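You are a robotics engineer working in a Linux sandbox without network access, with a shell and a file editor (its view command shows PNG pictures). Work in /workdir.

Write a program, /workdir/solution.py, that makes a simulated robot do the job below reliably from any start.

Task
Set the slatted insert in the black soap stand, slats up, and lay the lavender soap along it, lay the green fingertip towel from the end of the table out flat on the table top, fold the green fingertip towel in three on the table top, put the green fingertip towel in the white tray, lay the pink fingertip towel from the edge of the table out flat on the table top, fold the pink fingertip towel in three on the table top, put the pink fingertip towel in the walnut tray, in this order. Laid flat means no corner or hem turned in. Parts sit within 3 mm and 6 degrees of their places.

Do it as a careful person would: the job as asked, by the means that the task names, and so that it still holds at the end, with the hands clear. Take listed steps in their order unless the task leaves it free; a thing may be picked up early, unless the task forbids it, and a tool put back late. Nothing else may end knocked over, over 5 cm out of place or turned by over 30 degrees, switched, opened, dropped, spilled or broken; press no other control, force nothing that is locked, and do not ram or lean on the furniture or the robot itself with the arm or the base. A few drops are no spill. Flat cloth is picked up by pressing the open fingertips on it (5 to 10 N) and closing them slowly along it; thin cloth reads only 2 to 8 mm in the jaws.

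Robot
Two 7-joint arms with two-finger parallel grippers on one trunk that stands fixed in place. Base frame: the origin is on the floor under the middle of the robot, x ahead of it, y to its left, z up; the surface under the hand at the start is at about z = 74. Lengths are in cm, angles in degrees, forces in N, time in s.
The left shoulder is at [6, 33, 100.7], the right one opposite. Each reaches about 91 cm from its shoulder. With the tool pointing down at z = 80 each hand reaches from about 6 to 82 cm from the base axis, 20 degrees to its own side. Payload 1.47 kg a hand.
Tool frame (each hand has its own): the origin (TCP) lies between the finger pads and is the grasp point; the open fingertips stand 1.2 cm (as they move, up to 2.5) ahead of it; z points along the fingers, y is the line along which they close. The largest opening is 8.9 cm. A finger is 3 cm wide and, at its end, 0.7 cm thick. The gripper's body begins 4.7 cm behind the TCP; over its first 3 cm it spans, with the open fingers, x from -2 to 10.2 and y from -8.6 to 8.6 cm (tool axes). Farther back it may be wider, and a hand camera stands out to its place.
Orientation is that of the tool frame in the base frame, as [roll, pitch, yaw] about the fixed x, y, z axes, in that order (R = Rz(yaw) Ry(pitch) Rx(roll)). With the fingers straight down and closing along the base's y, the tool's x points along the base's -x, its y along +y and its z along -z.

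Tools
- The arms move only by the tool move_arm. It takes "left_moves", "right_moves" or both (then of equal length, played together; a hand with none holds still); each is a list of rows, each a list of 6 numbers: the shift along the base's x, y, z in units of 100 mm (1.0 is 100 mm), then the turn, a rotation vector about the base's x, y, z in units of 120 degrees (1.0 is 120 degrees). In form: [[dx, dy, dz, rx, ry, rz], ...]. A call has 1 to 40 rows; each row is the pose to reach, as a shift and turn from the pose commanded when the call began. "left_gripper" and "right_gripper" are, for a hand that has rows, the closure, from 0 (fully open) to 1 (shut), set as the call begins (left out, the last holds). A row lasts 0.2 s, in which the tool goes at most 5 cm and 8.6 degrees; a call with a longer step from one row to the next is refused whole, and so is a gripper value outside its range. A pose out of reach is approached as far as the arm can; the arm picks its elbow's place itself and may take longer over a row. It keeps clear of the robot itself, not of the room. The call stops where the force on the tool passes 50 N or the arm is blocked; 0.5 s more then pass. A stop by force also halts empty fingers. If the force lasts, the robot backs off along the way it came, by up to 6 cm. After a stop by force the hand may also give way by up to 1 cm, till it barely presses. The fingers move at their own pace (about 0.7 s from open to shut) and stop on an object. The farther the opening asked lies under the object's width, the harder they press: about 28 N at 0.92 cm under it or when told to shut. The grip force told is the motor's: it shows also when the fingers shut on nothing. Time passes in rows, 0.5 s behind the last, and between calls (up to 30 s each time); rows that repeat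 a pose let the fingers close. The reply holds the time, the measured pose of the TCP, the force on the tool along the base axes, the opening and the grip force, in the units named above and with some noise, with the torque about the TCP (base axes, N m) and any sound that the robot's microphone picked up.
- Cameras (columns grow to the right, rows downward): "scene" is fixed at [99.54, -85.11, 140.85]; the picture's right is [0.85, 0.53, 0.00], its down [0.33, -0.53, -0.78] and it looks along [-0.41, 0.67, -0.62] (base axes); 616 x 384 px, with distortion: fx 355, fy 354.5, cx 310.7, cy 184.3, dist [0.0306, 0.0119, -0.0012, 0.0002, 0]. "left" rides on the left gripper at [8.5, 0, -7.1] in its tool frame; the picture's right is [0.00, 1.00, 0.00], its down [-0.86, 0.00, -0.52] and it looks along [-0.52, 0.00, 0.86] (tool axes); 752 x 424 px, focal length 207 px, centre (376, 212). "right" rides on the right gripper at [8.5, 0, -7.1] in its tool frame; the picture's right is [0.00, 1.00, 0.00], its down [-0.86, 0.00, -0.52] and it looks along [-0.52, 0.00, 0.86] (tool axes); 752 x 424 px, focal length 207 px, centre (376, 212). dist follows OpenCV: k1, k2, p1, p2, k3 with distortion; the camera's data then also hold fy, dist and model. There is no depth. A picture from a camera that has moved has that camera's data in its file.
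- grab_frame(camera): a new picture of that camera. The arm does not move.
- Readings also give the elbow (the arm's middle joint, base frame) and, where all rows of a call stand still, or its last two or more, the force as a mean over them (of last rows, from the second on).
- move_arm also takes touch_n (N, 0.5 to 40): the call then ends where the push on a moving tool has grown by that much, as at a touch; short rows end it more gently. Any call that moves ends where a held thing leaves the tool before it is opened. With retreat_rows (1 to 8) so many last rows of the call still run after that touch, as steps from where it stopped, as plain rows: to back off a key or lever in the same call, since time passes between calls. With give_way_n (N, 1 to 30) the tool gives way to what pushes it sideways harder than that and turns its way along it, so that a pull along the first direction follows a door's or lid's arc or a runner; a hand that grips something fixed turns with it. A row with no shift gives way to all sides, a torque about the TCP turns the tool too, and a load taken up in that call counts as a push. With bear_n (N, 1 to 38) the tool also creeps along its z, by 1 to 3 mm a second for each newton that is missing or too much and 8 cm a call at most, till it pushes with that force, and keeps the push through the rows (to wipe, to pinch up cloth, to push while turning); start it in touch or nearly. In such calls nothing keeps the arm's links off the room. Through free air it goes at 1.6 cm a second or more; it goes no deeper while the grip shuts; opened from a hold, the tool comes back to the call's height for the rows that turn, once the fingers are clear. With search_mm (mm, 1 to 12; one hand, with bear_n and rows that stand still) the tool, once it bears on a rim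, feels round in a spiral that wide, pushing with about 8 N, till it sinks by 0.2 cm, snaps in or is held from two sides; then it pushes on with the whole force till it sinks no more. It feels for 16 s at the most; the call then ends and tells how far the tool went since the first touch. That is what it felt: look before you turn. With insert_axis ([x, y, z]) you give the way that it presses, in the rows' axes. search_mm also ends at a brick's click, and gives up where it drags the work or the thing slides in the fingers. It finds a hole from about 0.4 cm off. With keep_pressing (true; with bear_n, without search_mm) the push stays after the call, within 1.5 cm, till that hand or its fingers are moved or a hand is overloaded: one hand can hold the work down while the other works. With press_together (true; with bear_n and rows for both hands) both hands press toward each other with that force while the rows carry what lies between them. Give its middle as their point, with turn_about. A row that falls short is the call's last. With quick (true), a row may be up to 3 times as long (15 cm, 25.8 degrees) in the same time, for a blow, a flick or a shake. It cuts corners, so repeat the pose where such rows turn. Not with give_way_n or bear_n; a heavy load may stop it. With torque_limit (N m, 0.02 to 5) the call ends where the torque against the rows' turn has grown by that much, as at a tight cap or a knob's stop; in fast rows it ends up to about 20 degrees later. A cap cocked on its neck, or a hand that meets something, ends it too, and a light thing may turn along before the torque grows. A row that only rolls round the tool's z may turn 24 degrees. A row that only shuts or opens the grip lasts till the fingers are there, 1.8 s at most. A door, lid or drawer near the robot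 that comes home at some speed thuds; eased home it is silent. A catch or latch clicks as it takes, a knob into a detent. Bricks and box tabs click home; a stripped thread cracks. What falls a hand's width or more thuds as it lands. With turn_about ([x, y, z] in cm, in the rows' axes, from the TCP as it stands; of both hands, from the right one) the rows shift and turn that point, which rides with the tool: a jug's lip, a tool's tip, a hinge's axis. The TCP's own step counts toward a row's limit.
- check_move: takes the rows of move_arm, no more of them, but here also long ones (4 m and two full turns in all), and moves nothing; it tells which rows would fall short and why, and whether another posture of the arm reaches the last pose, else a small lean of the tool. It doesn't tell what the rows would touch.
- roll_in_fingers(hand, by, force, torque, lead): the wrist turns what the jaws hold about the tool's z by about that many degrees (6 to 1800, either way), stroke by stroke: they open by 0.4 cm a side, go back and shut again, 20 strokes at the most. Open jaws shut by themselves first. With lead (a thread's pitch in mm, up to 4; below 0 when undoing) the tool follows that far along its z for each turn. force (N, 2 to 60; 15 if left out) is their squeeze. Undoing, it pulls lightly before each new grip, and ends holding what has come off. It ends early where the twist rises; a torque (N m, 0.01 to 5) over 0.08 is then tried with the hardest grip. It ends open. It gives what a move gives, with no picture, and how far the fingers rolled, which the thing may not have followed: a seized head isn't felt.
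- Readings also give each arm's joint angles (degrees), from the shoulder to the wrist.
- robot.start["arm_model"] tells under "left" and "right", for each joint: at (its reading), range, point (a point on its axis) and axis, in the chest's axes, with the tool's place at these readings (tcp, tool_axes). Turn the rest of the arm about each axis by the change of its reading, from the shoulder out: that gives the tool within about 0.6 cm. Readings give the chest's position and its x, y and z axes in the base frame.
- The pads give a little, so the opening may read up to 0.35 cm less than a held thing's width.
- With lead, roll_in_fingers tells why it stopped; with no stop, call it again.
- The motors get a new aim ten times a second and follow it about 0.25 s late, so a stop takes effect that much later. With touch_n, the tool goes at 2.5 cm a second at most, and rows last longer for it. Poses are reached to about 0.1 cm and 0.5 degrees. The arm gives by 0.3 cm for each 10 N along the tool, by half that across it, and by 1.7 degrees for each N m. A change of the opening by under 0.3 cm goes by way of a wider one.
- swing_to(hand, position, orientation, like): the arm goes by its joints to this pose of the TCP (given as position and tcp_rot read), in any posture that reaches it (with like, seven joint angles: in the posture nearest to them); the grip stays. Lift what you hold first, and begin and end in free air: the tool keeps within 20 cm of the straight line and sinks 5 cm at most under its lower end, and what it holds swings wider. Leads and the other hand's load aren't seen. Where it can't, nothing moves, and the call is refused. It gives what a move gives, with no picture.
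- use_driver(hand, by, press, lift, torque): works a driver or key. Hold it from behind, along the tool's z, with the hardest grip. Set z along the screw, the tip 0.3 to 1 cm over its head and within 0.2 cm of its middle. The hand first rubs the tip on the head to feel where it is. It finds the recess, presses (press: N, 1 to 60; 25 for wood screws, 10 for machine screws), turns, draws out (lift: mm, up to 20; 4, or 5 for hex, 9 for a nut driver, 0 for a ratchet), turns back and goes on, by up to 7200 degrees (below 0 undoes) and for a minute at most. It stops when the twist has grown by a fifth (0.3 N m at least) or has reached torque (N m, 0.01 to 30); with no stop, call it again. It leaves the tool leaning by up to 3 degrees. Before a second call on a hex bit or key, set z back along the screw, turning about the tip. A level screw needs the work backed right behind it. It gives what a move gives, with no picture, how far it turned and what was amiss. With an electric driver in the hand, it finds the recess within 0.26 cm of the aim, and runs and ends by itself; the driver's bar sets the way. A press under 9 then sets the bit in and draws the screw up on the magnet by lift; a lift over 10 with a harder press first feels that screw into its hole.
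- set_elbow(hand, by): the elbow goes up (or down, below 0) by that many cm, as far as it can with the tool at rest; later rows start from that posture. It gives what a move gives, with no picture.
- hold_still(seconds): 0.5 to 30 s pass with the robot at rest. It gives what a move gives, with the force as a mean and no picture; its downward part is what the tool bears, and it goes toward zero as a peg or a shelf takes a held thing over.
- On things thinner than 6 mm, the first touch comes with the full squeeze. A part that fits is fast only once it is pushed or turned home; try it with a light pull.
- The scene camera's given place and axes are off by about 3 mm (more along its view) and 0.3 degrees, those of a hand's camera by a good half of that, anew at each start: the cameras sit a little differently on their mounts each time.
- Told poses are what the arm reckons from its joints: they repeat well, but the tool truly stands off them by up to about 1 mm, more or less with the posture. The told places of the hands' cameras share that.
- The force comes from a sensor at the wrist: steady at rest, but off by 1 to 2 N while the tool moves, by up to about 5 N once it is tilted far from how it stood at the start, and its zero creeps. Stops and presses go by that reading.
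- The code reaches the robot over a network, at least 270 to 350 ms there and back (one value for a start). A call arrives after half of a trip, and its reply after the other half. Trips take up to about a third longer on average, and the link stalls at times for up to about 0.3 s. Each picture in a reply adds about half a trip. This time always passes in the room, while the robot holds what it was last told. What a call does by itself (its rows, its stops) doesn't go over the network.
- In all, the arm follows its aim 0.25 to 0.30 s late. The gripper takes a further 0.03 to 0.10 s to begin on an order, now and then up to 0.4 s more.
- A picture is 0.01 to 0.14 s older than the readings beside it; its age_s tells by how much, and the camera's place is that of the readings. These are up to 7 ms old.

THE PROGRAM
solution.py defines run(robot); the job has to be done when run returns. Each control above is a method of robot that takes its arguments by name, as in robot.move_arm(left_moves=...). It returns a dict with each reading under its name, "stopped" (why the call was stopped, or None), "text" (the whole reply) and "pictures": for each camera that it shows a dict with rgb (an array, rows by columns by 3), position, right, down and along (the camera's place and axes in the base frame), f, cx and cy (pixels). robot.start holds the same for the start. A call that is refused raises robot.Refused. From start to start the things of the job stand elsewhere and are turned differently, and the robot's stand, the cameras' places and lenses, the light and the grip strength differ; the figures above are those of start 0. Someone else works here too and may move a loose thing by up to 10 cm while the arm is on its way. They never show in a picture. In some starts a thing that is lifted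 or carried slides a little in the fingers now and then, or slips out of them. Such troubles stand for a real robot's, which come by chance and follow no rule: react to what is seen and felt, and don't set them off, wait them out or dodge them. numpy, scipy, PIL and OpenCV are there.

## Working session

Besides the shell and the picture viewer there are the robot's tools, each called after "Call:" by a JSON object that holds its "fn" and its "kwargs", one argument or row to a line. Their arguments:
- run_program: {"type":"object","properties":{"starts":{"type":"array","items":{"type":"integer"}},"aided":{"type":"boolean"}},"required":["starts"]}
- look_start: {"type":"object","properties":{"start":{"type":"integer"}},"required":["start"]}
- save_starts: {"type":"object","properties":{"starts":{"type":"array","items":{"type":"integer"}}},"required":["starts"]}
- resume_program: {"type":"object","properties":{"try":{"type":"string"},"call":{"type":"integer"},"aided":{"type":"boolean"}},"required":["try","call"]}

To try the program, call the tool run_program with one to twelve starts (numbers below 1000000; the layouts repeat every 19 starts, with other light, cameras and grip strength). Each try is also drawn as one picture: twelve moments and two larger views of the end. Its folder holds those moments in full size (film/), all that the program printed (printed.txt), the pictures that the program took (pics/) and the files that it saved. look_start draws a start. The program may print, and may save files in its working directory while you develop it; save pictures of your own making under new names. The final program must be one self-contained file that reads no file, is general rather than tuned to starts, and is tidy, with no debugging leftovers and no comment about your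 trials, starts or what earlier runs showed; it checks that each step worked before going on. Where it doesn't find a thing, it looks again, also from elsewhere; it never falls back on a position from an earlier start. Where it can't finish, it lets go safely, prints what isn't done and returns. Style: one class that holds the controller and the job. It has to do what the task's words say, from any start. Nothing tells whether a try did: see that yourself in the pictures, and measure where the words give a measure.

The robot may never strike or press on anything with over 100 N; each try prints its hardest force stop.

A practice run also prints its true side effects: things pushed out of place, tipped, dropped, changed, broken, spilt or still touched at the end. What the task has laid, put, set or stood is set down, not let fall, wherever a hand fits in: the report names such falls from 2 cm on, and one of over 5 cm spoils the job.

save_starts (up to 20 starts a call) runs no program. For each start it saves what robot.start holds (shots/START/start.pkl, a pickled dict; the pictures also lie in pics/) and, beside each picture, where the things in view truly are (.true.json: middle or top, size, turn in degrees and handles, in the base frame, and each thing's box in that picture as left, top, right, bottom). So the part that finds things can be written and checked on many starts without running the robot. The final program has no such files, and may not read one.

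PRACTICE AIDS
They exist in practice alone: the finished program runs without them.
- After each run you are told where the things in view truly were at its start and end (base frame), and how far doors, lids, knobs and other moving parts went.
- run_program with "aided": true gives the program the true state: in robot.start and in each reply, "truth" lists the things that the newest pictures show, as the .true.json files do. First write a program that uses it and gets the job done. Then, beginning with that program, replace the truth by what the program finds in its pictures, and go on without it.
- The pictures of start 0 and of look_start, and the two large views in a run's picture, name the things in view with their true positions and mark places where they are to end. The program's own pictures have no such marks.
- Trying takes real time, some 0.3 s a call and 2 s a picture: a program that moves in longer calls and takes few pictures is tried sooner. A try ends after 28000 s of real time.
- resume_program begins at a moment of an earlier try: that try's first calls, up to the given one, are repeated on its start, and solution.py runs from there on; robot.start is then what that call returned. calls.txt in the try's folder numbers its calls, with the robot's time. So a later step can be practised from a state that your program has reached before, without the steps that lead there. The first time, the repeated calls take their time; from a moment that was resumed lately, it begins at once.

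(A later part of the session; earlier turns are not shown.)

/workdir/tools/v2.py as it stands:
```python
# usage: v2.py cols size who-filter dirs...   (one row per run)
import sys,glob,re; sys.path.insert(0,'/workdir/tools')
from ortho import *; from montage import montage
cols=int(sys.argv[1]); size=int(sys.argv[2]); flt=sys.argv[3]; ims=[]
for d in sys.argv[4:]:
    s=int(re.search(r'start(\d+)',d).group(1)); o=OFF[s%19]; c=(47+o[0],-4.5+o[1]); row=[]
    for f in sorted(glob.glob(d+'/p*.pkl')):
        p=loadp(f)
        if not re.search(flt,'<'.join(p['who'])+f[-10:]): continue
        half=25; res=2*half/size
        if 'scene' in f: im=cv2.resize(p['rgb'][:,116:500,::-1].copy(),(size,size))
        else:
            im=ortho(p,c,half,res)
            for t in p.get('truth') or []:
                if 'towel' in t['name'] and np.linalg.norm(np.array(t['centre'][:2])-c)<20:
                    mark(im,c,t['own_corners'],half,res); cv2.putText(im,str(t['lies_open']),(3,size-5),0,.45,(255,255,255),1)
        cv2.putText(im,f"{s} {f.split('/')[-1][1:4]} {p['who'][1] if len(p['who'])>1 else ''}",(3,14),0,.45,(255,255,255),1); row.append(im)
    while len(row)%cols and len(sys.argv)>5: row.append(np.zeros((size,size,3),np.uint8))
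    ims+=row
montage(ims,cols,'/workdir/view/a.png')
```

View /workdir/view/b.png

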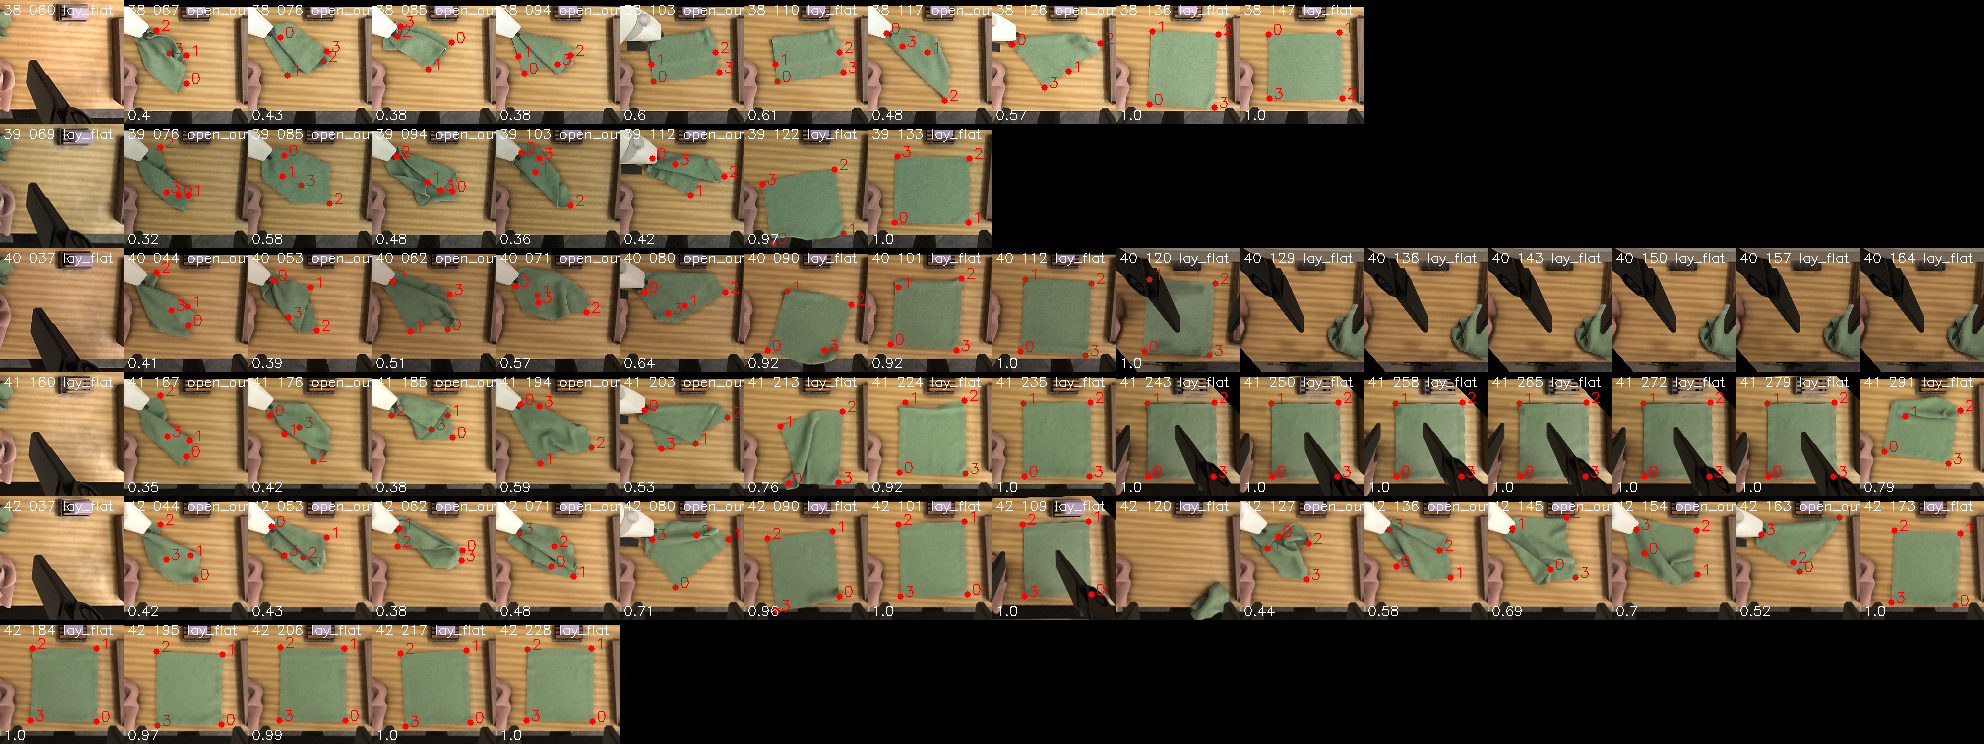

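View /workdir/view/a.png

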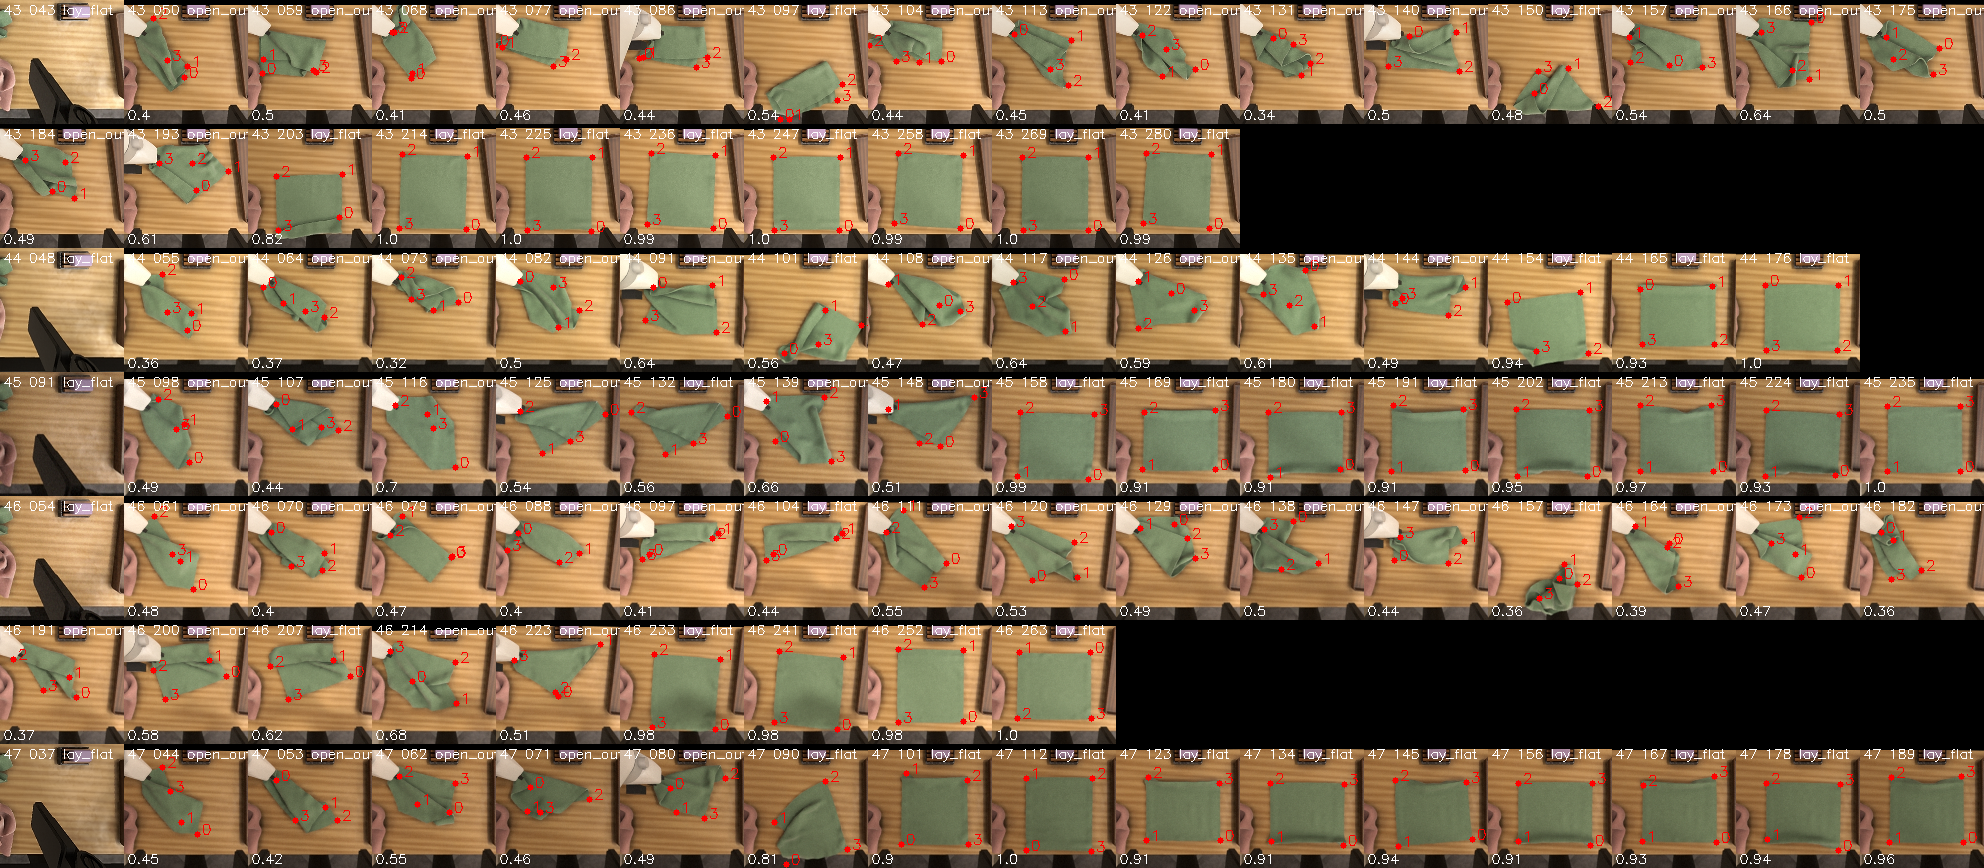

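```bash
cd /workdir; for s in 38 39 40 41 42 43 44 45 46 47; do echo -n "$s: "; grep -E "trailed|taut|flat\?" runs/010_start$s/log.txt | sed -E 's/^\[[^]]*\] //; s/([0-9]\.[0-9])[0-9]+/\1/g; s/flat\? \[[^]]*\]/|F/; s/trailed /t/; s/taut /w/' | tr '\n' ' '; echo; done; python3 tools/v2.py 8 245 'open_out' runs/010_start38 runs/010_start44 runs/010_start47
```

```text
38: |F [13.1 20.2] 5.7 0.2 t27.3 t27.0 t22.8 t25.2 mv draw_taut<lay_over_fold 12 L[33.7, 6.0, 27.0] F[0.0, -0.8, 0.0] g0.3 R[33.5, -13.3, 26.6] F[-0.3, 1.1, -0.2] g0.4  mv draw_taut<lay_over_fold 19 L[33.6, 6.3, 27.1] F[0.1, -2.2, 0.0] g0.3 R[33.4, -13.6, 26.6] F[-0.1, 2.5, 0.0] g0.4 stopped in row 3 (right hand): TOUCH w19.8 |F [18.7 27.2] 1.2 0.5 t35.3 mv draw_taut<lay_over_fold 12 L[33.6, 10.3, 27.0] F[0.0, -0.1, 0.0] g0.3 R[33.5, -17.5, 26.8] F[0.1, 0.6, -0.2] g0.3  mv draw_taut<lay_over_fold 11 L[33.6, 11.4, 27.0] F[-0.3, -1.9, 0.3] g0.3 R[33.5, -18.6, 26.8] F[-0.2, 2.3, -0.1] g0.3 stopped in row 5 (left hand): TOUCH w30.0 mv draw_taut<lay_down 16 L[61.2, 4.0, 31.2] F[-0.2, -3.5, -0.4] g0.3 R[61.1, -15.2, 31.0] F[0.6, 4.3, -0.4] g0.4  mv draw_taut<lay_down 11 L[61.2, 4.1, 31.3] F[0.0, -3.0, 0.1] g0.3 R[61.1, -15.2, 31.0] F[0.1, 3.3, -0.3] g0.4 stopped in row 2 (left hand): TOUCH w19.2 |F [30.2 27. ] 1.0 0.9 mv draw_taut<lay_down 14 L[29.4, 5.8, 28.0] F[0.3, 0.3, -0.2] g0.4 R[29.4, -16.8, 27.9] F[-0.1, 0.2, 0.0] g0.4  mv draw_taut<lay_down 5 L[29.5, 6.7, 28.2] F[0.2, -1.6, 0.0] g0.4 R[29.5, -17.8, 28.1] F[-0.1, 2.0, 0.3] g0.4 stopped in row 5 (left hand): TOUCH w24.5 |F [26.8 30. ] 1.0 0.9 
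39: |F [13.2 20.3] 5.7 0.2 t26.8 t30.1 t30.1 t28.8 mv draw_taut<lay_over_fold 12 L[33.5, 6.7, 27.0] F[-0.2, -0.8, -0.3] g0.7 R[33.3, -13.7, 26.7] F[-0.5, 0.8, 0.1] g0.5  mv draw_taut<lay_over_fold 18 L[33.5, 7.6, 27.0] F[0.0, -1.8, -0.1] g0.7 R[33.3, -14.7, 26.7] F[-0.2, 1.7, -0.1] g0.5 stopped in row 4 (left hand): TOUCH w22.2 mv draw_taut<lay_down 13 L[61.1, 2.8, 31.1] F[-0.5, -0.7, 0.0] g0.6 R[61.0, -13.8, 30.9] F[-0.3, 0.6, -0.3] g0.6  mv draw_taut<lay_down 14 L[61.0, 4.6, 31.3] F[-0.5, -2.0, 0.0] g0.6 R[61.0, -15.7, 31.0] F[-0.5, 1.4, 0.1] g0.6 stopped in row 6 (right hand): TOUCH w20.2 |F [26.9 30.4] 4.4 0.8 mv draw_taut<lay_down 12 L[29.4, 5.9, 28.0] F[-0.9, 0.0, -0.3] g0.4 R[29.4, -16.8, 28.0] F[-0.1, -0.3, -0.3] g0.5  mv draw_taut<lay_down 4 L[29.3, 7.4, 28.3] F[-0.4, -2.2, 0.0] g0.4 R[29.4, -18.4, 28.2] F[-0.2, 1.7, 0.0] g0.5 stopped in row 4 (left hand): TOUCH w25.7 |F [27.2 30.3] 0.6 0.9 
40: |F [13.5 20.6] 5.8 0.2 t28.9 t27.9 t30.1 t31.2 mv draw_taut<lay_over_fold 12 L[33.5, 20.1, 27.0] F[0.2, -0.4, -0.4] g0.4 R[33.3, -5.2, 26.5] F[0.0, -0.3, -0.2] g0.4  mv draw_taut<lay_over_fold 13 L[33.5, 21.8, 27.0] F[-0.1, -2.0, -0.3] g0.4 R[33.4, -6.8, 26.6] F[0.4, 1.2, -0.4] g0.4 stopped in row 5 (left hand): TOUCH w28.5 mv draw_taut<lay_down 14 L[61.1, 13.9, 31.2] F[0.2, -0.3, -0.4] g0.4 R[61.1, -3.0, 31.0] F[0.2, -0.3, -0.2] g0.6  mv draw_taut<lay_down 14 L[61.1, 14.7, 31.3] F[0.0, -0.9, -0.3] g0.4 R[61.1, -3.8, 31.0] F[0.1, 0.0, -0.3] g0.6 stopped in row 4 (left hand): TOUCH w18.4 |F [29.3 27.3] 5.3 0.8 mv draw_taut<lay_down 13 L[27.7, 16.4, 30.9] F[0.3, 0.0, -0.6] g0.6 R[27.7, -5.3, 31.0] F[0.0, -0.4, 0.0] g0.4  mv draw_taut<lay_down 5 L[27.8, 16.9, 31.0] F[0.2, -0.3, -0.5] g0.6 R[27.8, -5.9, 31.1] F[0.2, -0.3, 0.0] g0.4 stopped in row 3 (right hand): TOUCH w22.7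 |F [29.7 27.3] 2.9 0.9 mv draw_taut<lay_down 13 L[61.1, 16.1, 31.1] F[0.2, -0.4, -0.4] g0.3 R[61.0, -5.2, 30.9] F[0.2, -0.2, -0.2] g0.4  mv draw_taut<lay_down 6 L[61.0, 16.7, 31.2] F[0.0, -1.9, -0.2] g0.3 R[60.9, -5.6, 31.0] F[0.1, 1.1, -0.2] g0.4 stopped in row 3 (left hand): TOUCH w22.2 |F [29.8 27.3] 0.9 0.9 |F [23.5 27.7] 6.1 0.4 |F [15.  19.5] 3.4 0.2 |F [15.  19.5] 3.4 0.2 |F [15.  19.6] 3.4 0.2 |F [15.  19.6] 3.4 0.2 |F [15.  19.6] 3.5 0.2 
41: |F [13.2 20.5] 5.7 0.2 t28.6 t29.9 t26.4 t33.8 mv draw_taut<lay_over_fold 12 L[28.5, 14.2, 26.9] F[-0.2, -1.2, 0.0] g0.4 R[28.3, -12.2, 26.6] F[0.3, 0.1, -0.3] g0.3  mv draw_taut<lay_over_fold 12 L[28.5, 16.0, 27.0] F[-0.4, -2.6, 0.0] g0.4 R[28.4, -13.8, 26.8] F[0.2, 1.7, 0.3] g0.3 stopped in row 6 (left hand): TOUCH w29.7 mv draw_taut<lay_down 17 L[56.1, 6.3, 31.2] F[-0.9, -2.0, 0.1] g0.4 R[55.9, -8.0, 30.9] F[0.0, 1.2, -0.1] g0.4  mv draw_taut<lay_down 16 L[56.1, 6.8, 31.2] F[-0.9, -1.9, 0.4] g0.4 R[55.9, -8.7, 31.0] F[0.1, 1.0, -0.1] g0.4 stopped in row 3 (left hand): TOUCH w15.4 |F [29.2 25.1] 5.9 0.7 mv draw_taut<lay_down 13 L[22.9, 9.4, 31.0] F[-0.6, -1.1, -0.2] g0.4 R[22.8, -11.1, 31.0] F[0.1, 0.1, 0.0] g0.6  mv draw_taut<lay_down 7 L[22.9, 10.6, 31.1] F[-0.3, -2.0, 0.1] g0.4 R[22.9, -12.2, 31.0] F[0.1, 1.0, 0.2] g0.6 stopped in row 5 (left hand): TOUCH w22.7 |F [29.8 27.1] 1.8 0.9 mv draw_taut<lay_down 13 L[56.1, 9.8, 31.1] F[-0.8, -1.5, -0.1] g0.4 R[56.1, -11.4, 31.0] F[0.0, -0.2, -0.2] g0.6  mv draw_taut<lay_down 6 L[56.0, 10.3, 31.1] F[-0.6, -3.1, 0.2] g0.4 R[56.0, -11.9, 31.1] F[0.2, 1.5, 0.1] g0.6 stopped in row 3 (right hand): TOUCH w22.1 |F [30.2 27.2] 0.6 0.9 |F [30.2 21.2] 8.3 0.4 |F [30.8 27.6] 13.6 0.6 |F [28.2 18. ] 5.2 0.4 |F [28.4 18.2] 5.7 0.4 |F [30.8 22.4] 9.1 0.5 |F [30.7 27.6] 13.4 0.6 mv draw_taut<lay_down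 14 L[22.8, 8.5, 30.9] F[-0.1, -4.1, -0.1] g0.3 R[22.8, -10.2, 30.8] F[-0.1, 3.6, 0.5] g0.4 stops so far: 11 mv draw_taut<lay_down 8 L[22.7, 8.7, 31.1] F[-0.2, -4.2, 0.2] g0.3 R[22.7, -10.3, 30.9] F[-0.1, 3.5, 0.2] g0.4 stops so far: 11 | stopped in row 3 (left hand): TOUCH w18.9 
42: |F [13.2 20.3] 5.6 0.2 t29.9 t26.2 t28.4 t29.8 mv draw_taut<lay_over_fold 12 L[28.7, 12.7, 27.0] F[-0.4, -0.3, -0.4] g0.4 R[28.6, -10.3, 26.7] F[0.1, 0.5, 0.3] g0.8  mv draw_taut<lay_over_fold 16 L[28.7, 13.8, 27.0] F[-0.3, -1.5, -0.2] g0.5 R[28.7, -11.5, 26.7] F[0.2, 1.6, -0.1] g0.8 stopped in row 5 (left hand): TOUCH w25.3 mv draw_taut<lay_down 15 L[56.4, 9.2, 31.2] F[0.1, -3.5, -0.6] g0.5 R[56.2, -10.9, 30.9] F[-0.3, 3.9, 0.4] g0.3  mv draw_taut<lay_down 11 L[56.3, 9.4, 31.3] F[-0.2, -2.0, -0.5] g0.5 R[56.2, -11.1, 31.0] F[-0.4, 2.5, 0.1] g0.3 stopped in row 3 (left hand): TOUCH w20.4 |F [29.5 26.6] 2.5 0.9 mv draw_taut<lay_down 13 L[23.0, 9.8, 30.9] F[-0.7, 0.0, -0.5] g0.4 R[23.2, -11.3, 30.9] F[-0.3, 0.4, 0.1] g0.4  mv draw_taut<lay_down 6 L[23.1, 10.2, 31.1] F[-0.1, -1.6, -0.2] g0.4 R[23.2, -11.8, 31.0] F[-0.1, 2.1, 0.0] g0.4 stopped in row 3 (left hand): TOUCH w22.0 |F [29.9 26.9] 0.8 0.9 |F [30.7 27.1] 12.7 0.6 mv draw_taut<lay_down 14 L[28.5, 9.2, 26.7] F[-1.3, -1.2, 0.4] g0.0 R[29.0, -10.6, 26.7] F[-0.9, 1.2, 1.2] g0.4 stopped in row 14 (left hand): the held thing left the tool mv draw_taut<lay_down 17 L[23.3, 12.7, 31.2] F[0.1, -0.3, -0.3] g0.0 R[23.3, -14.1, 31.1] F[-0.1, 0.3, 0.0] g0.4  w26.8 |F [ 8.1 15.1] 4.9 0.0 t26.9 t32.6 t32.8 t31.8 mv draw_taut<lay_over_fold 12 L[28.7, 14.2, 27.0] F[-0.1, 0.1, -0.7] g0.6 R[28.5, -11.9, 26.7] F[-0.2, 0.4, -0.1] g0.4  mv draw_taut<lay_over_fold 13 L[28.7, 16.0, 27.0] F[-0.3, -1.9, -0.7] g0.6 R[28.7, -13.6, 26.8] F[-0.5, 2.0, 0.0] g0.4 stopped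 in row 6 (left hand): TOUCH w29.6 mv draw_taut<lay_down 13 L[56.3, 8.4, 31.3] F[0.0, -4.3, -0.3] g0.6 R[56.2, -10.0, 30.9] F[-0.6, 4.8, -0.1] g0.3  mv draw_taut<lay_down 12 L[56.3, 8.3, 31.3] F[-0.2, -3.6, 0.1] g0.7 R[56.1, -10.2, 31.0] F[-0.4, 4.0, 0.1] g0.3 stopped in row 3 (left hand): TOUCH w18.4 |F [29.9 26.6] 1.2 0.9 mv draw_taut<lay_down 13 L[23.1, 9.7, 30.9] F[-0.5, 0.2, -0.5] g0.6 R[23.0, -11.2, 31.0] F[-0.6, -0.1, 0.1] g0.5  mv draw_taut<lay_down 6 L[23.2, 10.3, 31.0] F[0.1, 0.3, -0.5] g0.4 R[23.1, -11.8, 31.1] F[-0.5, 0.3, 0.3] g0.5 stopped in row 3 (left hand): TOUCH w22.0 |F [29.7 26.8] 0.8 0.9 mv draw_taut<lay_down 13 L[56.4, 9.7, 31.0] F[-0.2, 0.1, -0.4] g0.4 R[56.2, -11.2, 31.1] F[-0.5, -0.1, -0.1] g0.4  mv draw_taut<lay_down 6 L[56.4, 10.1, 31.0] F[-0.5, -1.2, -0.4] g0.4 R[56.2, -11.5, 31.1] F[-0.3, 1.5, 0.3] g0.4 stopped in row 3 (left hand): TOUCH w21.5 |F [29.5 26.7] 1.0 0.9 mv draw_taut<lay_down 14 L[23.0, 9.8, 30.9] F[0.1, 0.1, -0.9] g0.4 R[23.1, -11.3, 31.0] F[-0.3, -0.1, 0.3] g0.4  mv draw_taut<lay_down 6 L[23.1, 10.2, 31.1] F[-0.1, -2.2, -0.3] g0.4 R[23.1, -11.8, 31.1] F[-0.3, 2.0, -0.1] g0.4 stopped in row 3 (left hand): TOUCH w22.0 |F [29.6 26.8] 0.7 0.9 mv draw_taut<lay_down 13 L[56.2, 9.8, 31.0] F[0.2, -0.2, -0.5] g0.3 R[56.3, -11.3, 31.1] F[-0.5, 0.3, 0.3] g0.2  mv draw_taut<lay_down 6 L[56.3, 10.4, 31.1] F[0.1, -1.7, -0.6] g0.3 R[56.3, -11.9, 31.1] F[-0.5, 1.5, 0.2] g0.2 stopped in row 3 (left hand): TOUCH w22.2 |F [29.5 26.8] 0.8 0.9 mv draw_taut<lay_down 14 L[23.0, 9.9, 30.9] F[-0.4, -0.4, -0.4] g0.4 R[23.2, -11.2, 31.0] F[-0.4, 0.2, 0.2] g0.4  mv draw_taut<lay_down 6 L[23.2, 10.3, 31.1] F[-0.1, -1.7, -0.1] g0.4 R[23.2, -11.7, 31.1] F[-0.5, 2.0, 0.2] g0.4 stopped in row 3 (left hand): TOUCH w22.0 
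43: |F [13.  20.2] 5.6 0.2 t26.4 t25.2 t20.7 t22.6 mv draw_taut<lay_over_fold 12 L[34.0, 16.3, 26.9] F[-0.4, -2.5, -1.7] g0.8 R[34.0, -2.0, 26.5] F[0.6, 2.1, -0.9] g0.6  mv draw_taut<lay_over_fold 20 L[34.0, 16.5, 27.0] F[-0.6, -2.7, -1.0] g0.8 R[34.0, -2.3, 26.5] F[0.3, 2.4, -0.6] g0.6 stopped in row 3 (right hand): TOUCH w18.7 mv draw_taut<lay_down 11 L[61.6, 13.3, 31.3] F[-0.4, -0.3, -0.4] g0.7 R[61.4, -3.1, 30.8] F[-0.4, -0.2, -0.6] g0.5  mv draw_taut<lay_down 14 L[61.5, 14.2, 31.3] F[0.0, -1.2, -0.8] g0.7 R[61.4, -3.9, 31.0] F[0.0, 1.0, -0.8] g0.5 stopped in row 4 (left hand): TOUCH w18.0 |F [16.2 29.2] 6.5 0.4 t24.2 t30.9 t28.3 t24.9 mv draw_taut<lay_over_fold 12 L[34.0, 17.2, 27.0] F[-0.2, -0.8, -1.1] g0.4 R[33.7, -2.8, 26.6] F[-0.3, 0.5, -0.7] g0.7  mv draw_taut<lay_over_fold 19 L[34.0, 17.8, 27.0] F[0.1, -1.5, -0.6] g0.4 R[33.7, -3.3, 26.6] F[-0.2, 1.4, -0.8] g0.7 stopped in row 3 (left hand): TOUCH w21.1 mv draw_taut<lay_down 11 L[61.6, 17.1, 31.3] F[-0.2, -0.9, -1.3] g0.4 R[61.5, -6.5, 30.9] F[-0.2, 1.3, -0.8] g0.5  mv draw_taut<lay_down 7 L[61.5, 17.7, 31.2] F[0.2, -2.1, -0.6] g0.4 R[61.4, -7.3, 30.9] F[-0.1, 2.3, -1.0] g0.5 stopped in row 4 (left hand): TOUCH w24.9 |F [18.  31.4] 9.5 0.4 t31.6 t28.2 t26.9 t27.5 mv draw_taut<lay_over_fold 12 L[33.9, 17.7, 26.9] F[-0.5, -0.6, -0.9] g0.6 R[33.8, -3.3, 26.7] F[-0.1, 0.3, -0.5] g0.8  mv draw_taut<lay_over_fold 18 L[34.0, 18.9, 27.0] F[0.0, -1.8, -1.3] g0.6 R[33.9, -4.5, 26.7] F[0.0, 1.4, -0.2] g0.8 stopped in row 5 (right hand): TOUCH w23.4 mv draw_taut<lay_down 14 L[61.5, 14.2, 31.3] F[-0.2, -5.4, -0.5] g0.6 R[61.3, -3.8, 30.9] F[0.4, 4.9, -0.5] g0.5  mv draw_taut<lay_down 13 L[61.5, 14.0, 31.4] F[-0.8, -4.1, -0.5] g0.6 R[61.4, -4.0, 31.1] F[0.1, 3.5, -0.3] g0.5 stopped in row 3 (left hand): TOUCH w18.0 |F [23.9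 26.6] 0.9 0.7 mv draw_taut<lay_down 12 L[28.3, 15.7, 30.9] F[-0.1, -0.2, -0.8] g0.4 R[28.3, -5.2, 30.9] F[0.1, 0.1, -0.3] g0.2  mv draw_taut<lay_down 6 L[28.3, 16.1, 31.0] F[-0.1, -1.5, -0.5] g0.4 R[28.4, -5.6, 31.1] F[0.0, 1.7, -0.2] g0.2 stopped in row 3 (left hand): TOUCH w21.7 |F [29.7 26.7] 0.6 0.9 mv draw_taut<lay_down 14 L[61.5, 15.7, 31.0] F[0.2, 0.2, 0.0] g0.3 R[61.4, -5.1, 30.8] F[-0.2, -0.3, 0.2] g0.4  mv draw_taut<lay_down 6 L[61.5, 16.1, 31.0] F[-0.1, -1.6, -0.4] g0.3 R[61.5, -5.6, 31.0] F[0.0, 0.9, 0.3] g0.4 stopped in row 3 (left hand): TOUCH w21.6 |F [29.6 26.8] 0.7 0.9 mv draw_taut<lay_down 13 L[28.2, 16.0, 30.8] F[0.1, 0.0, -0.5] g0.3 R[28.3, -5.4, 30.9] F[0.0, -0.2, 0.2] g0.3  mv draw_taut<lay_down 6 L[28.3, 16.4, 31.0] F[0.2, -1.9, -0.1] g0.3 R[28.3, -5.8, 31.0] F[0.2, 1.6, 0.1] g0.3 stopped in row 3 (right hand): TOUCH w22.2 |F [29.6 26.6] 0.8 0.9 mv draw_taut<lay_down 14 L[61.4, 15.7, 31.2] F[0.1, -0.3, -0.5] g0.3 R[61.4, -5.3, 30.9] F[0.3, 0.1, 0.2] g0.4  mv draw_taut<lay_down 6 L[61.5, 16.2, 31.0] F[0.2, -1.4, -0.6] g0.3 R[61.4, -5.5, 31.0] F[0.1, 1.2, 0.0] g0.4 stopped in row 3 (right hand): TOUCH w21.7 |F [29.6 26.7] 0.6 0.9 mv draw_taut<lay_down 13 L[28.3, 15.9, 30.9] F[0.5, -0.4, -0.3] g0.3 R[28.4, -5.3, 30.9] F[0.1, -0.1, 0.1] g0.2  mv draw_taut<lay_down 6 L[28.4, 16.4, 31.0] F[-0.5, -2.3, -0.5] g0.3 R[28.4, -5.7, 31.1] F[0.1, 1.2, 0.1] g0.2 stopped in row 3 (left hand): TOUCH w22.1 |F [29.5 26.7] 0.8 0.9 mv draw_taut<lay_down 14 L[61.4, 15.8, 31.1] F[0.4, -0.6, -0.3] g0.4 R[61.4, -5.3, 31.0] F[0.1, -0.2, 0.2] g0.4  mv draw_taut<lay_down 6 L[61.5, 16.2, 31.1] F[0.1, -2.4, -0.5] g0.4 R[61.4, -5.6, 31.1] F[-0.1, 1.1, 0.3] g0.4 stopped in row 3 (right hand): TOUCH w21.8 |F [29.5 26.8] 0.7 0.9 mv draw_taut<lay_down 13 L[28.2, 15.9, 30.9] F[-0.1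, -0.5, -0.5] g0.3 R[28.2, -5.4, 30.8] F[0.1, 0.1, -0.2] g0.3  mv draw_taut<lay_down 6 L[28.4, 16.2, 30.9] F[0.2, -2.2, -0.4] g0.3 R[28.3, -5.7, 30.9] F[-0.1, 1.2, 0.3] g0.3 stopped in row 3 (left hand): TOUCH w21.8 
44: |F [13.2 20.3] 5.7 0.2 t28.7 t28.9 t26.8 t29.1 mv draw_taut<lay_over_fold 12 L[28.4, 12.2, 26.9] F[0.2, -0.4, -0.6] g0.4 R[28.3, -10.3, 26.7] F[-0.4, 1.0, -0.4] g0.5  mv draw_taut<lay_over_fold 16 L[28.5, 12.4, 27.1] F[0.2, -2.0, -0.3] g0.4 R[28.4, -10.5, 26.8] F[-0.6, 2.2, 0.0] g0.4 stopped in row 3 (left hand): TOUCH w22.8 mv draw_taut<lay_down 14 L[56.1, 8.6, 31.2] F[0.4, -0.4, -0.6] g0.4 R[56.1, -10.7, 31.0] F[0.0, 0.1, 0.2] g0.4  mv draw_taut<lay_down 11 L[56.1, 10.0, 31.3] F[-0.1, -1.3, -0.2] g0.4 R[56.0, -12.1, 31.0] F[0.0, 1.0, 0.0] g0.4 stopped in row 5 (right hand): TOUCH w22.0 |F [27.4 25.5] 10.8 0.5 t32.3 t30.8 t28.7 t29.3 mv draw_taut<lay_over_fold 12 L[28.5, 12.4, 27.0] F[0.3, -0.1, 0.0] g0.6 R[28.3, -10.6, 26.7] F[-0.5, 0.2, 0.4] g0.7  mv draw_taut<lay_over_fold 16 L[28.6, 13.4, 27.1] F[0.4, -1.4, 0.5] g0.6 R[28.3, -11.6, 26.7] F[-0.4, 1.1, 0.1] g0.7 stopped in row 4 (left hand): TOUCH w25.0 mv draw_taut<lay_down 11 L[56.1, 9.4, 31.2] F[0.6, -1.1, -0.2] g0.6 R[56.0, -11.5, 30.8] F[-0.1, 1.2, 0.3] g0.3  mv draw_taut<lay_down 10 L[56.2, 9.7, 31.2] F[0.2, -2.4, 0.0] g0.6 R[56.0, -11.8, 31.0] F[-0.1, 2.4, 0.4] g0.3 stopped in row 3 (left hand): TOUCH w21.4 |F [26.8 30.2] 5.6 0.9 mv draw_taut<lay_down 12 L[24.3, 10.3, 28.0] F[0.4, 0.5, 0.0] g0.4 R[24.3, -12.3, 28.0] F[-0.5, -0.9, 0.2] g0.5  mv draw_taut<lay_down 4 L[24.4, 11.8, 28.2] F[0.0, -1.0, 0.2] g0.4 R[24.5, -13.7, 28.3] F[-0.3, 0.6, 0.1] g0.5 stopped in row 4 (left hand): TOUCH w25.5 |F [25.1 31.2] 1.2 0.9 mv draw_taut<lay_down 12 L[54.5, 10.4, 28.2] F[0.0, -0.1, 0.5] g0.4 R[54.4, -12.4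, 28.0] F[-1.0, -0.7, -0.1] g0.4  mv draw_taut<lay_down 4 L[54.5, 11.6, 28.2] F[0.0, -1.9, 0.3] g0.4 R[54.5, -13.5, 28.1] F[-0.3, 1.4, 0.0] g0.4 stopped in row 4 (left hand): TOUCH w25.0 |F [26.9 30.3] 0.7 0.9 
45: |F [13.5 20.7] 5.8 0.2 t29.3 t29.2 t35.3 mv draw_taut<lay_over_fold 12 L[33.2, 20.3, 27.0] F[0.2, -0.7, -0.5] g0.4 R[33.1, -7.9, 26.7] F[0.4, 0.5, -0.2] g0.4  mv draw_taut<lay_over_fold 10 L[33.2, 21.4, 27.0] F[0.2, -2.2, -0.3] g0.4 R[33.1, -9.0, 26.8] F[0.4, 1.7, -0.3] g0.4 stopped in row 4 (right hand): TOUCH w30.3 |F [19.8 38.5] 11.7 0.5 t34.3 mv draw_taut<lay_over_fold 12 L[33.2, 19.8, 27.0] F[0.1, -0.4, -0.4] g0.4 R[33.1, -7.4, 26.7] F[0.5, 0.0, -0.5] g0.5  mv draw_taut<lay_over_fold 11 L[33.2, 21.4, 27.0] F[0.4, -2.1, -0.3] g0.4 R[33.1, -9.0, 26.8] F[0.5, 1.6, -0.4] g0.5 stopped in row 5 (right hand): TOUCH w30.3 mv draw_taut<lay_down 13 L[60.9, 15.0, 31.3] F[0.6, -0.6, 0.1] g0.4 R[60.7, -6.6, 31.0] F[0.4, 0.1, -0.2] g0.3  mv draw_taut<lay_down 9 L[60.9, 15.6, 31.2] F[0.4, -2.5, -0.1] g0.4 R[60.6, -7.1, 31.0] F[0.2, 1.7, -0.4] g0.3 stopped in row 3 (left hand): TOUCH w22.7 |F [27.3 30. ] 2.4 0.9 mv draw_taut<lay_down 12 L[29.1, 15.5, 27.9] F[0.4, -0.2, -0.1] g0.4 R[29.2, -7.1, 27.8] F[0.2, -0.2, -0.3] g0.4  mv draw_taut<lay_down 5 L[29.1, 16.8, 28.2] F[0.3, -1.8, -0.1] g0.4 R[29.1, -8.3, 28.1] F[0.5, 1.2, -0.4] g0.4 stopped in row 5 (left hand): TOUCH w25.0 |F [24.8 30.7] 1.6 0.9 mv draw_taut<lay_down 12 L[59.2, 15.5, 28.0] F[0.3, -0.2, -0.3] g0.4 R[59.3, -7.1, 28.0] F[0.2, -0.8, -0.5] g0.4  mv draw_taut<lay_down 4 L[59.2, 16.6, 28.1] F[0.4, -2.0, -0.1] g0.4 R[59.2, -8.2, 28.2] F[0.1, 1.4, -0.4] g0.4 stopped in row 4 (left hand): TOUCH w24.8 |F [24.8 30.5] 0.8 0.9 mv draw_taut<lay_down 12 L[29.2, 15.6, 27.9] F[0.4, -0.1, 0.0] g0.4 R[29.1, -7.1, 27.9] F[0.0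, -0.6, -0.2] g0.4  mv draw_taut<lay_down 4 L[29.2, 16.6, 28.2] F[0.4, -1.4, -0.2] g0.4 R[29.1, -8.2, 28.2] F[0.3, 0.8, -0.4] g0.4 stopped in row 4 (left hand): TOUCH w24.8 |F [26.4 30.5] 1.4 0.9 mv draw_taut<lay_down 12 L[59.3, 15.6, 28.1] F[0.3, 0.0, -0.1] g0.4 R[59.2, -7.0, 28.0] F[-0.2, -0.4, 0.1] g0.4  mv draw_taut<lay_down 4 L[59.2, 16.8, 28.2] F[0.4, -1.7, 0.1] g0.4 R[59.3, -8.3, 28.1] F[0.0, 1.4, -0.3] g0.4 stopped in row 4 (left hand): TOUCH w25.0 |F [26.9 30.2] 1.2 0.9 mv draw_taut<lay_down 12 L[29.1, 15.6, 28.0] F[0.6, -0.1, -0.3] g0.5 R[29.1, -7.1, 27.9] F[0.0, -0.4, -0.4] g0.4  mv draw_taut<lay_down 4 L[29.2, 17.0, 28.2] F[0.5, -0.2, -0.1] g0.5 R[29.1, -8.4, 28.2] F[0.0, 0.1, -0.4] g0.4 stopped in row 4 (left hand): TOUCH w25.4 |F [27.  30.2] 1.2 0.9 mv draw_taut<lay_down 12 L[59.2, 15.6, 28.0] F[0.6, -0.2, -0.1] g0.4 R[59.3, -7.2, 28.0] F[0.1, -0.7, -0.3] g0.4  mv draw_taut<lay_down 4 L[59.3, 16.8, 28.1] F[0.5, -1.9, 0.0] g0.4 R[59.3, -8.3, 28.1] F[0.0, 1.2, -0.1] g0.4 stopped in row 4 (left hand): TOUCH w25.1 |F [26.6 30.6] 1.7 0.9 mv draw_taut<lay_down 12 L[29.3, 15.6, 28.0] F[0.4, -0.1, -0.2] g0.4 R[29.1, -7.2, 27.9] F[-0.1, -0.6, -0.5] g0.4  mv draw_taut<lay_down 4 L[29.2, 16.9, 28.2] F[0.5, -1.5, -0.1] g0.4 R[29.2, -8.4, 28.2] F[0.1, 0.7, -0.2] g0.4 stopped in row 4 (left hand): TOUCH w25.3 |F [26.8 30.2] 1.0 0.9 
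46: |F [13.3 20.5] 5.8 0.2 t31.0 t28.8 t26.3 t28.2 mv draw_taut<lay_over_fold 12 L[33.4, 18.3, 27.0] F[0.3, -0.6, 0.0] g0.3 R[33.2, -4.3, 26.5] F[0.1, 1.4, -0.3] g0.7  mv draw_taut<lay_over_fold 16 L[33.4, 18.6, 26.9] F[-0.1, -2.1, -0.1] g0.4 R[33.2, -4.6, 26.6] F[0.7, 2.7, 0.2] g0.7 stopped in row 3 (left hand): TOUCH w23.2 |F [13.9 32.3] 6.0 0.4 t27.5 t32.6 t26.3 t27.1 mv draw_taut<lay_over_fold 12 L[33.3, 17.5, 27.0] F[-0.1, 0.3, 0.0] g0.7 R[33.2, -3.3, 26.6] F[0.4, 0.8, -0.2] g0.6  mv draw_taut<lay_over_fold 18 L[33.4, 18.6, 27.0] F[0.4, -1.0, -0.1] g0.7 R[33.3, -4.3, 26.6] F[0.3, 2.6, -0.3] g0.6 stopped in row 4 (right hand): TOUCH w22.8 mv draw_taut<lay_down 15 L[60.8, 12.3, 31.3] F[0.2, -5.9, 0.1] g0.8 R[60.7, -2.2, 31.1] F[0.4, 6.9, -0.4] g0.7  mv draw_taut<lay_down 16 L[60.9, 12.2, 31.3] F[0.0, -3.8, 0.4] g0.7 R[60.6, -2.1, 31.1] F[0.6, 4.5, -0.1] g0.6 stopped in row 3 (right hand): TOUCH w14.2 |F [17.4 20.8] 8.7 0.3 t29.8 t26.8 t23.9 t28.8 mv draw_taut<lay_over_fold 12 L[33.4, 17.6, 27.0] F[-0.4, -1.1, -0.2] g0.7 R[33.2, -3.5, 26.6] F[0.3, 2.0, 0.2] g0.4  mv draw_taut<lay_over_fold 18 L[33.4, 17.9, 27.0] F[0.1, -1.6, 0.0] g0.7 R[33.3, -3.7, 26.7] F[0.2, 3.1, -0.1] g0.4 stopped in row 3 (right hand): TOUCH w21.5 |F [21.7 28.7] 6.3 0.6 t33.0 mv draw_taut<lay_over_fold 12 L[33.3, 20.4, 27.0] F[0.0, 0.4, 0.1] g0.5 R[33.2, -6.1, 26.7] F[0.6, 1.1, -0.7] g0.6 stops so far: 1 mv draw_taut<lay_over_fold 12 L[33.4, 22.0, 27.0] F[-0.2, -1.1, 0.0] g0.5 R[33.3, -7.7, 26.8] F[0.1, 2.8, -0.4] g0.7 stops so far: 1 | stopped in row 6 (right hand): TOUCH w29.7 mv draw_taut<lay_down 13 L[60.9, 14.3, 31.2] F[-0.1, -5.6, -0.2] g0.5 R[60.8, -4.2, 31.0] F[1.0, 7.5, -0.8] g0.4 stops so far: 1 mv draw_taut<lay_down 12 L[60.9, 14.1, 31.3] F[-0.2, -3.9, -0.1] g0.5 R[60.8, -4.2, 31.0] F[0.3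, 5.2, -0.5] g0.4 stops so far: 1 | stopped in row 3 (left hand): TOUCH w18.2 |F [30.  26.8] 1.4 0.9 |F [29.2 27. ] 1.3 0.9 mv draw_taut<lay_down 14 L[27.6, 15.4, 31.0] F[-0.1, 0.8, 0.0] g0.4 R[27.8, -5.1, 30.8] F[0.8, 0.7, 0.2] g0.4 stops so far: 1 mv draw_taut<lay_down 7 L[27.7, 15.8, 31.0] F[0.2, 0.0, 0.2] g0.3 R[27.8, -5.6, 31.0] F[0.5, 1.5, -0.2] g0.4 stops so far: 1 | stopped in row 3 (left hand): TOUCH w21.4 |F [29.6 26.8] 0.8 0.9 mv draw_taut<lay_down 15 L[29.3, 16.5, 28.0] F[-0.1, 0.6, -0.1] g0.5 R[29.2, -6.2, 27.9] F[0.5, 0.8, -0.4] g0.5 stops so far: 1 mv draw_taut<lay_down 4 L[29.2, 17.5, 28.1] F[-0.1, -0.5, -0.1] g0.5 R[29.2, -7.2, 28.1] F[0.4, 1.8, -0.1] g0.5 stops so far: 1 | stopped in row 4 (right hand): TOUCH w24.7 |F [26.9 29.8] 0.7 0.9 
47: |F [13.3 20.5] 5.8 0.2 t30.2 t31.3 t29.5 t28.8 mv draw_taut<lay_over_fold 12 L[33.6, 15.7, 26.9] F[-0.3, -1.0, -0.3] g0.6 R[33.4, -5.0, 26.5] F[0.1, 1.1, -0.8] g0.6  mv draw_taut<lay_over_fold 18 L[33.7, 16.0, 27.0] F[-0.5, -2.1, -0.1] g0.6 R[33.5, -5.3, 26.7] F[-0.1, 2.3, -0.6] g0.6 stopped in row 3 (right hand): TOUCH w21.3 mv draw_taut<lay_down 11 L[61.2, 13.4, 31.3] F[-0.1, -0.9, 0.1] g0.6 R[61.1, -6.5, 31.0] F[-0.4, 0.6, -0.3] g0.6  mv draw_taut<lay_down 11 L[61.2, 14.0, 31.2] F[-0.2, -1.8, -0.3] g0.6 R[61.1, -7.1, 31.0] F[-0.2, 2.3, -0.3] g0.6 stopped in row 4 (right hand): TOUCH w21.0 |F [29.8 26.8] 9.3 0.7 mv draw_taut<lay_down 13 L[27.8, 13.9, 31.0] F[-0.2, 0.3, -0.4] g0.3 R[27.8, -7.0, 30.9] F[-0.1, 0.4, -0.1] g0.4  mv draw_taut<lay_down 6 L[28.0, 14.7, 31.1] F[-0.1, -1.3, -0.3] g0.3 R[27.9, -7.8, 31.1] F[-0.2, 1.4, -0.6] g0.4 stopped in row 4 (left hand): TOUCH w22.5 |F [28.9 26.9] 1.5 0.8 mv draw_taut<lay_down 13 L[61.1, 14.2, 31.1] F[0.0, 0.1, -0.5] g0.4 R[61.2, -7.2, 31.0] F[-0.5, 0.2, -0.5] g0.4  mv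 draw_taut<lay_down 6 L[61.1, 14.5, 31.1] F[0.1, -1.2, -0.2] g0.4 R[61.1, -7.6, 31.1] F[-0.5, 1.4, -0.4] g0.4 stopped in row 3 (right hand): TOUCH w22.0 |F [29.7 26.9] 0.7 0.9 mv draw_taut<lay_down 15 L[29.3, 14.8, 27.7] F[0.0, -0.1, -0.4] g0.4 R[29.4, -7.9, 28.0] F[-0.4, 0.2, -0.3] g0.4  mv draw_taut<lay_down 4 L[29.5, 15.8, 28.2] F[-0.1, -1.7, -0.3] g0.4 R[29.5, -9.0, 28.1] F[-0.4, 2.1, -0.2] g0.4 stopped in row 4 (left hand): TOUCH w24.8 |F [25.5 30.8] 1.3 0.8 mv draw_taut<lay_down 12 L[59.6, 14.7, 28.0] F[0.0, 0.1, -0.1] g0.4 R[59.6, -7.9, 28.1] F[-0.6, 0.2, -0.4] g0.4  mv draw_taut<lay_down 5 L[59.6, 16.0, 28.1] F[0.0, -1.1, -0.3] g0.4 R[59.7, -9.0, 28.1] F[-0.4, 1.6, -0.5] g0.4 stopped in row 5 (right hand): TOUCH w24.9 |F [25.  31.3] 1.1 0.9 mv draw_taut<lay_down 12 L[29.4, 14.7, 27.9] F[0.0, 0.1, -0.1] g0.6 R[29.5, -7.9, 27.9] F[-0.3, 0.1, -0.4] g0.4  mv draw_taut<lay_down 5 L[29.5, 16.1, 28.2] F[-0.1, -0.6, 0.0] g0.6 R[29.5, -9.2, 28.1] F[-0.5, 0.5, -0.2] g0.4 stopped in row 5 (right hand): TOUCH w25.3 |F [26.8 30.2] 1.8 0.9 mv draw_taut<lay_down 13 L[59.6, 14.9, 28.0] F[0.1, -0.1, -0.1] g0.4 R[59.7, -7.9, 28.0] F[-0.6, 0.4, -0.1] g0.5  mv draw_taut<lay_down 4 L[59.7, 15.9, 28.1] F[-0.2, -1.6, 0.0] g0.4 R[59.7, -9.0, 28.2] F[0.0, 1.7, -0.5] g0.5 stopped in row 4 (left hand): TOUCH w24.8 |F [25.4 31.1] 1.2 0.9 mv draw_taut<lay_down 12 L[29.6, 14.8, 27.9] F[-0.2, 0.2, -0.2] g0.4 R[29.5, -7.9, 28.0] F[-0.4, 0.1, -0.9] g0.4  mv draw_taut<lay_down 4 L[29.5, 16.1, 28.2] F[-0.1, -1.4, -0.3] g0.4 R[29.5, -9.2, 28.2] F[-0.3, 1.7, -0.4] g0.4 stopped in row 4 (left hand): TOUCH w25.2 |F [26.4 30.1] 1.5 0.9 mv draw_taut<lay_down 12 L[59.5, 14.7, 28.0] F[0.0, 0.0, 0.1] g0.6 R[59.6, -7.9, 28.1] F[-0.3, 0.3, -0.4] g0.6  mv draw_taut<lay_down 5 L[59.6, 16.1, 28.2] F[-0.2, -1.7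, -0.1] g0.6 R[59.7, -9.1, 28.2] F[-0.5, 1.8, -0.6] g0.6 stopped in row 5 (right hand): TOUCH w25.2 |F [26.3 30.2] 1.3 0.9 mv draw_taut<lay_down 12 L[29.4, 14.8, 27.9] F[-0.1, -0.1, -0.1] g0.4 R[29.5, -7.9, 27.9] F[-0.5, 0.1, -0.5] g0.6  mv draw_taut<lay_down 4 L[29.6, 16.1, 28.2] F[-0.1, -0.5, -0.4] g0.4 R[29.6, -9.2, 28.1] F[-0.4, 0.3, -0.6] g0.6 stopped in row 4 (left hand): TOUCH w25.2 
```

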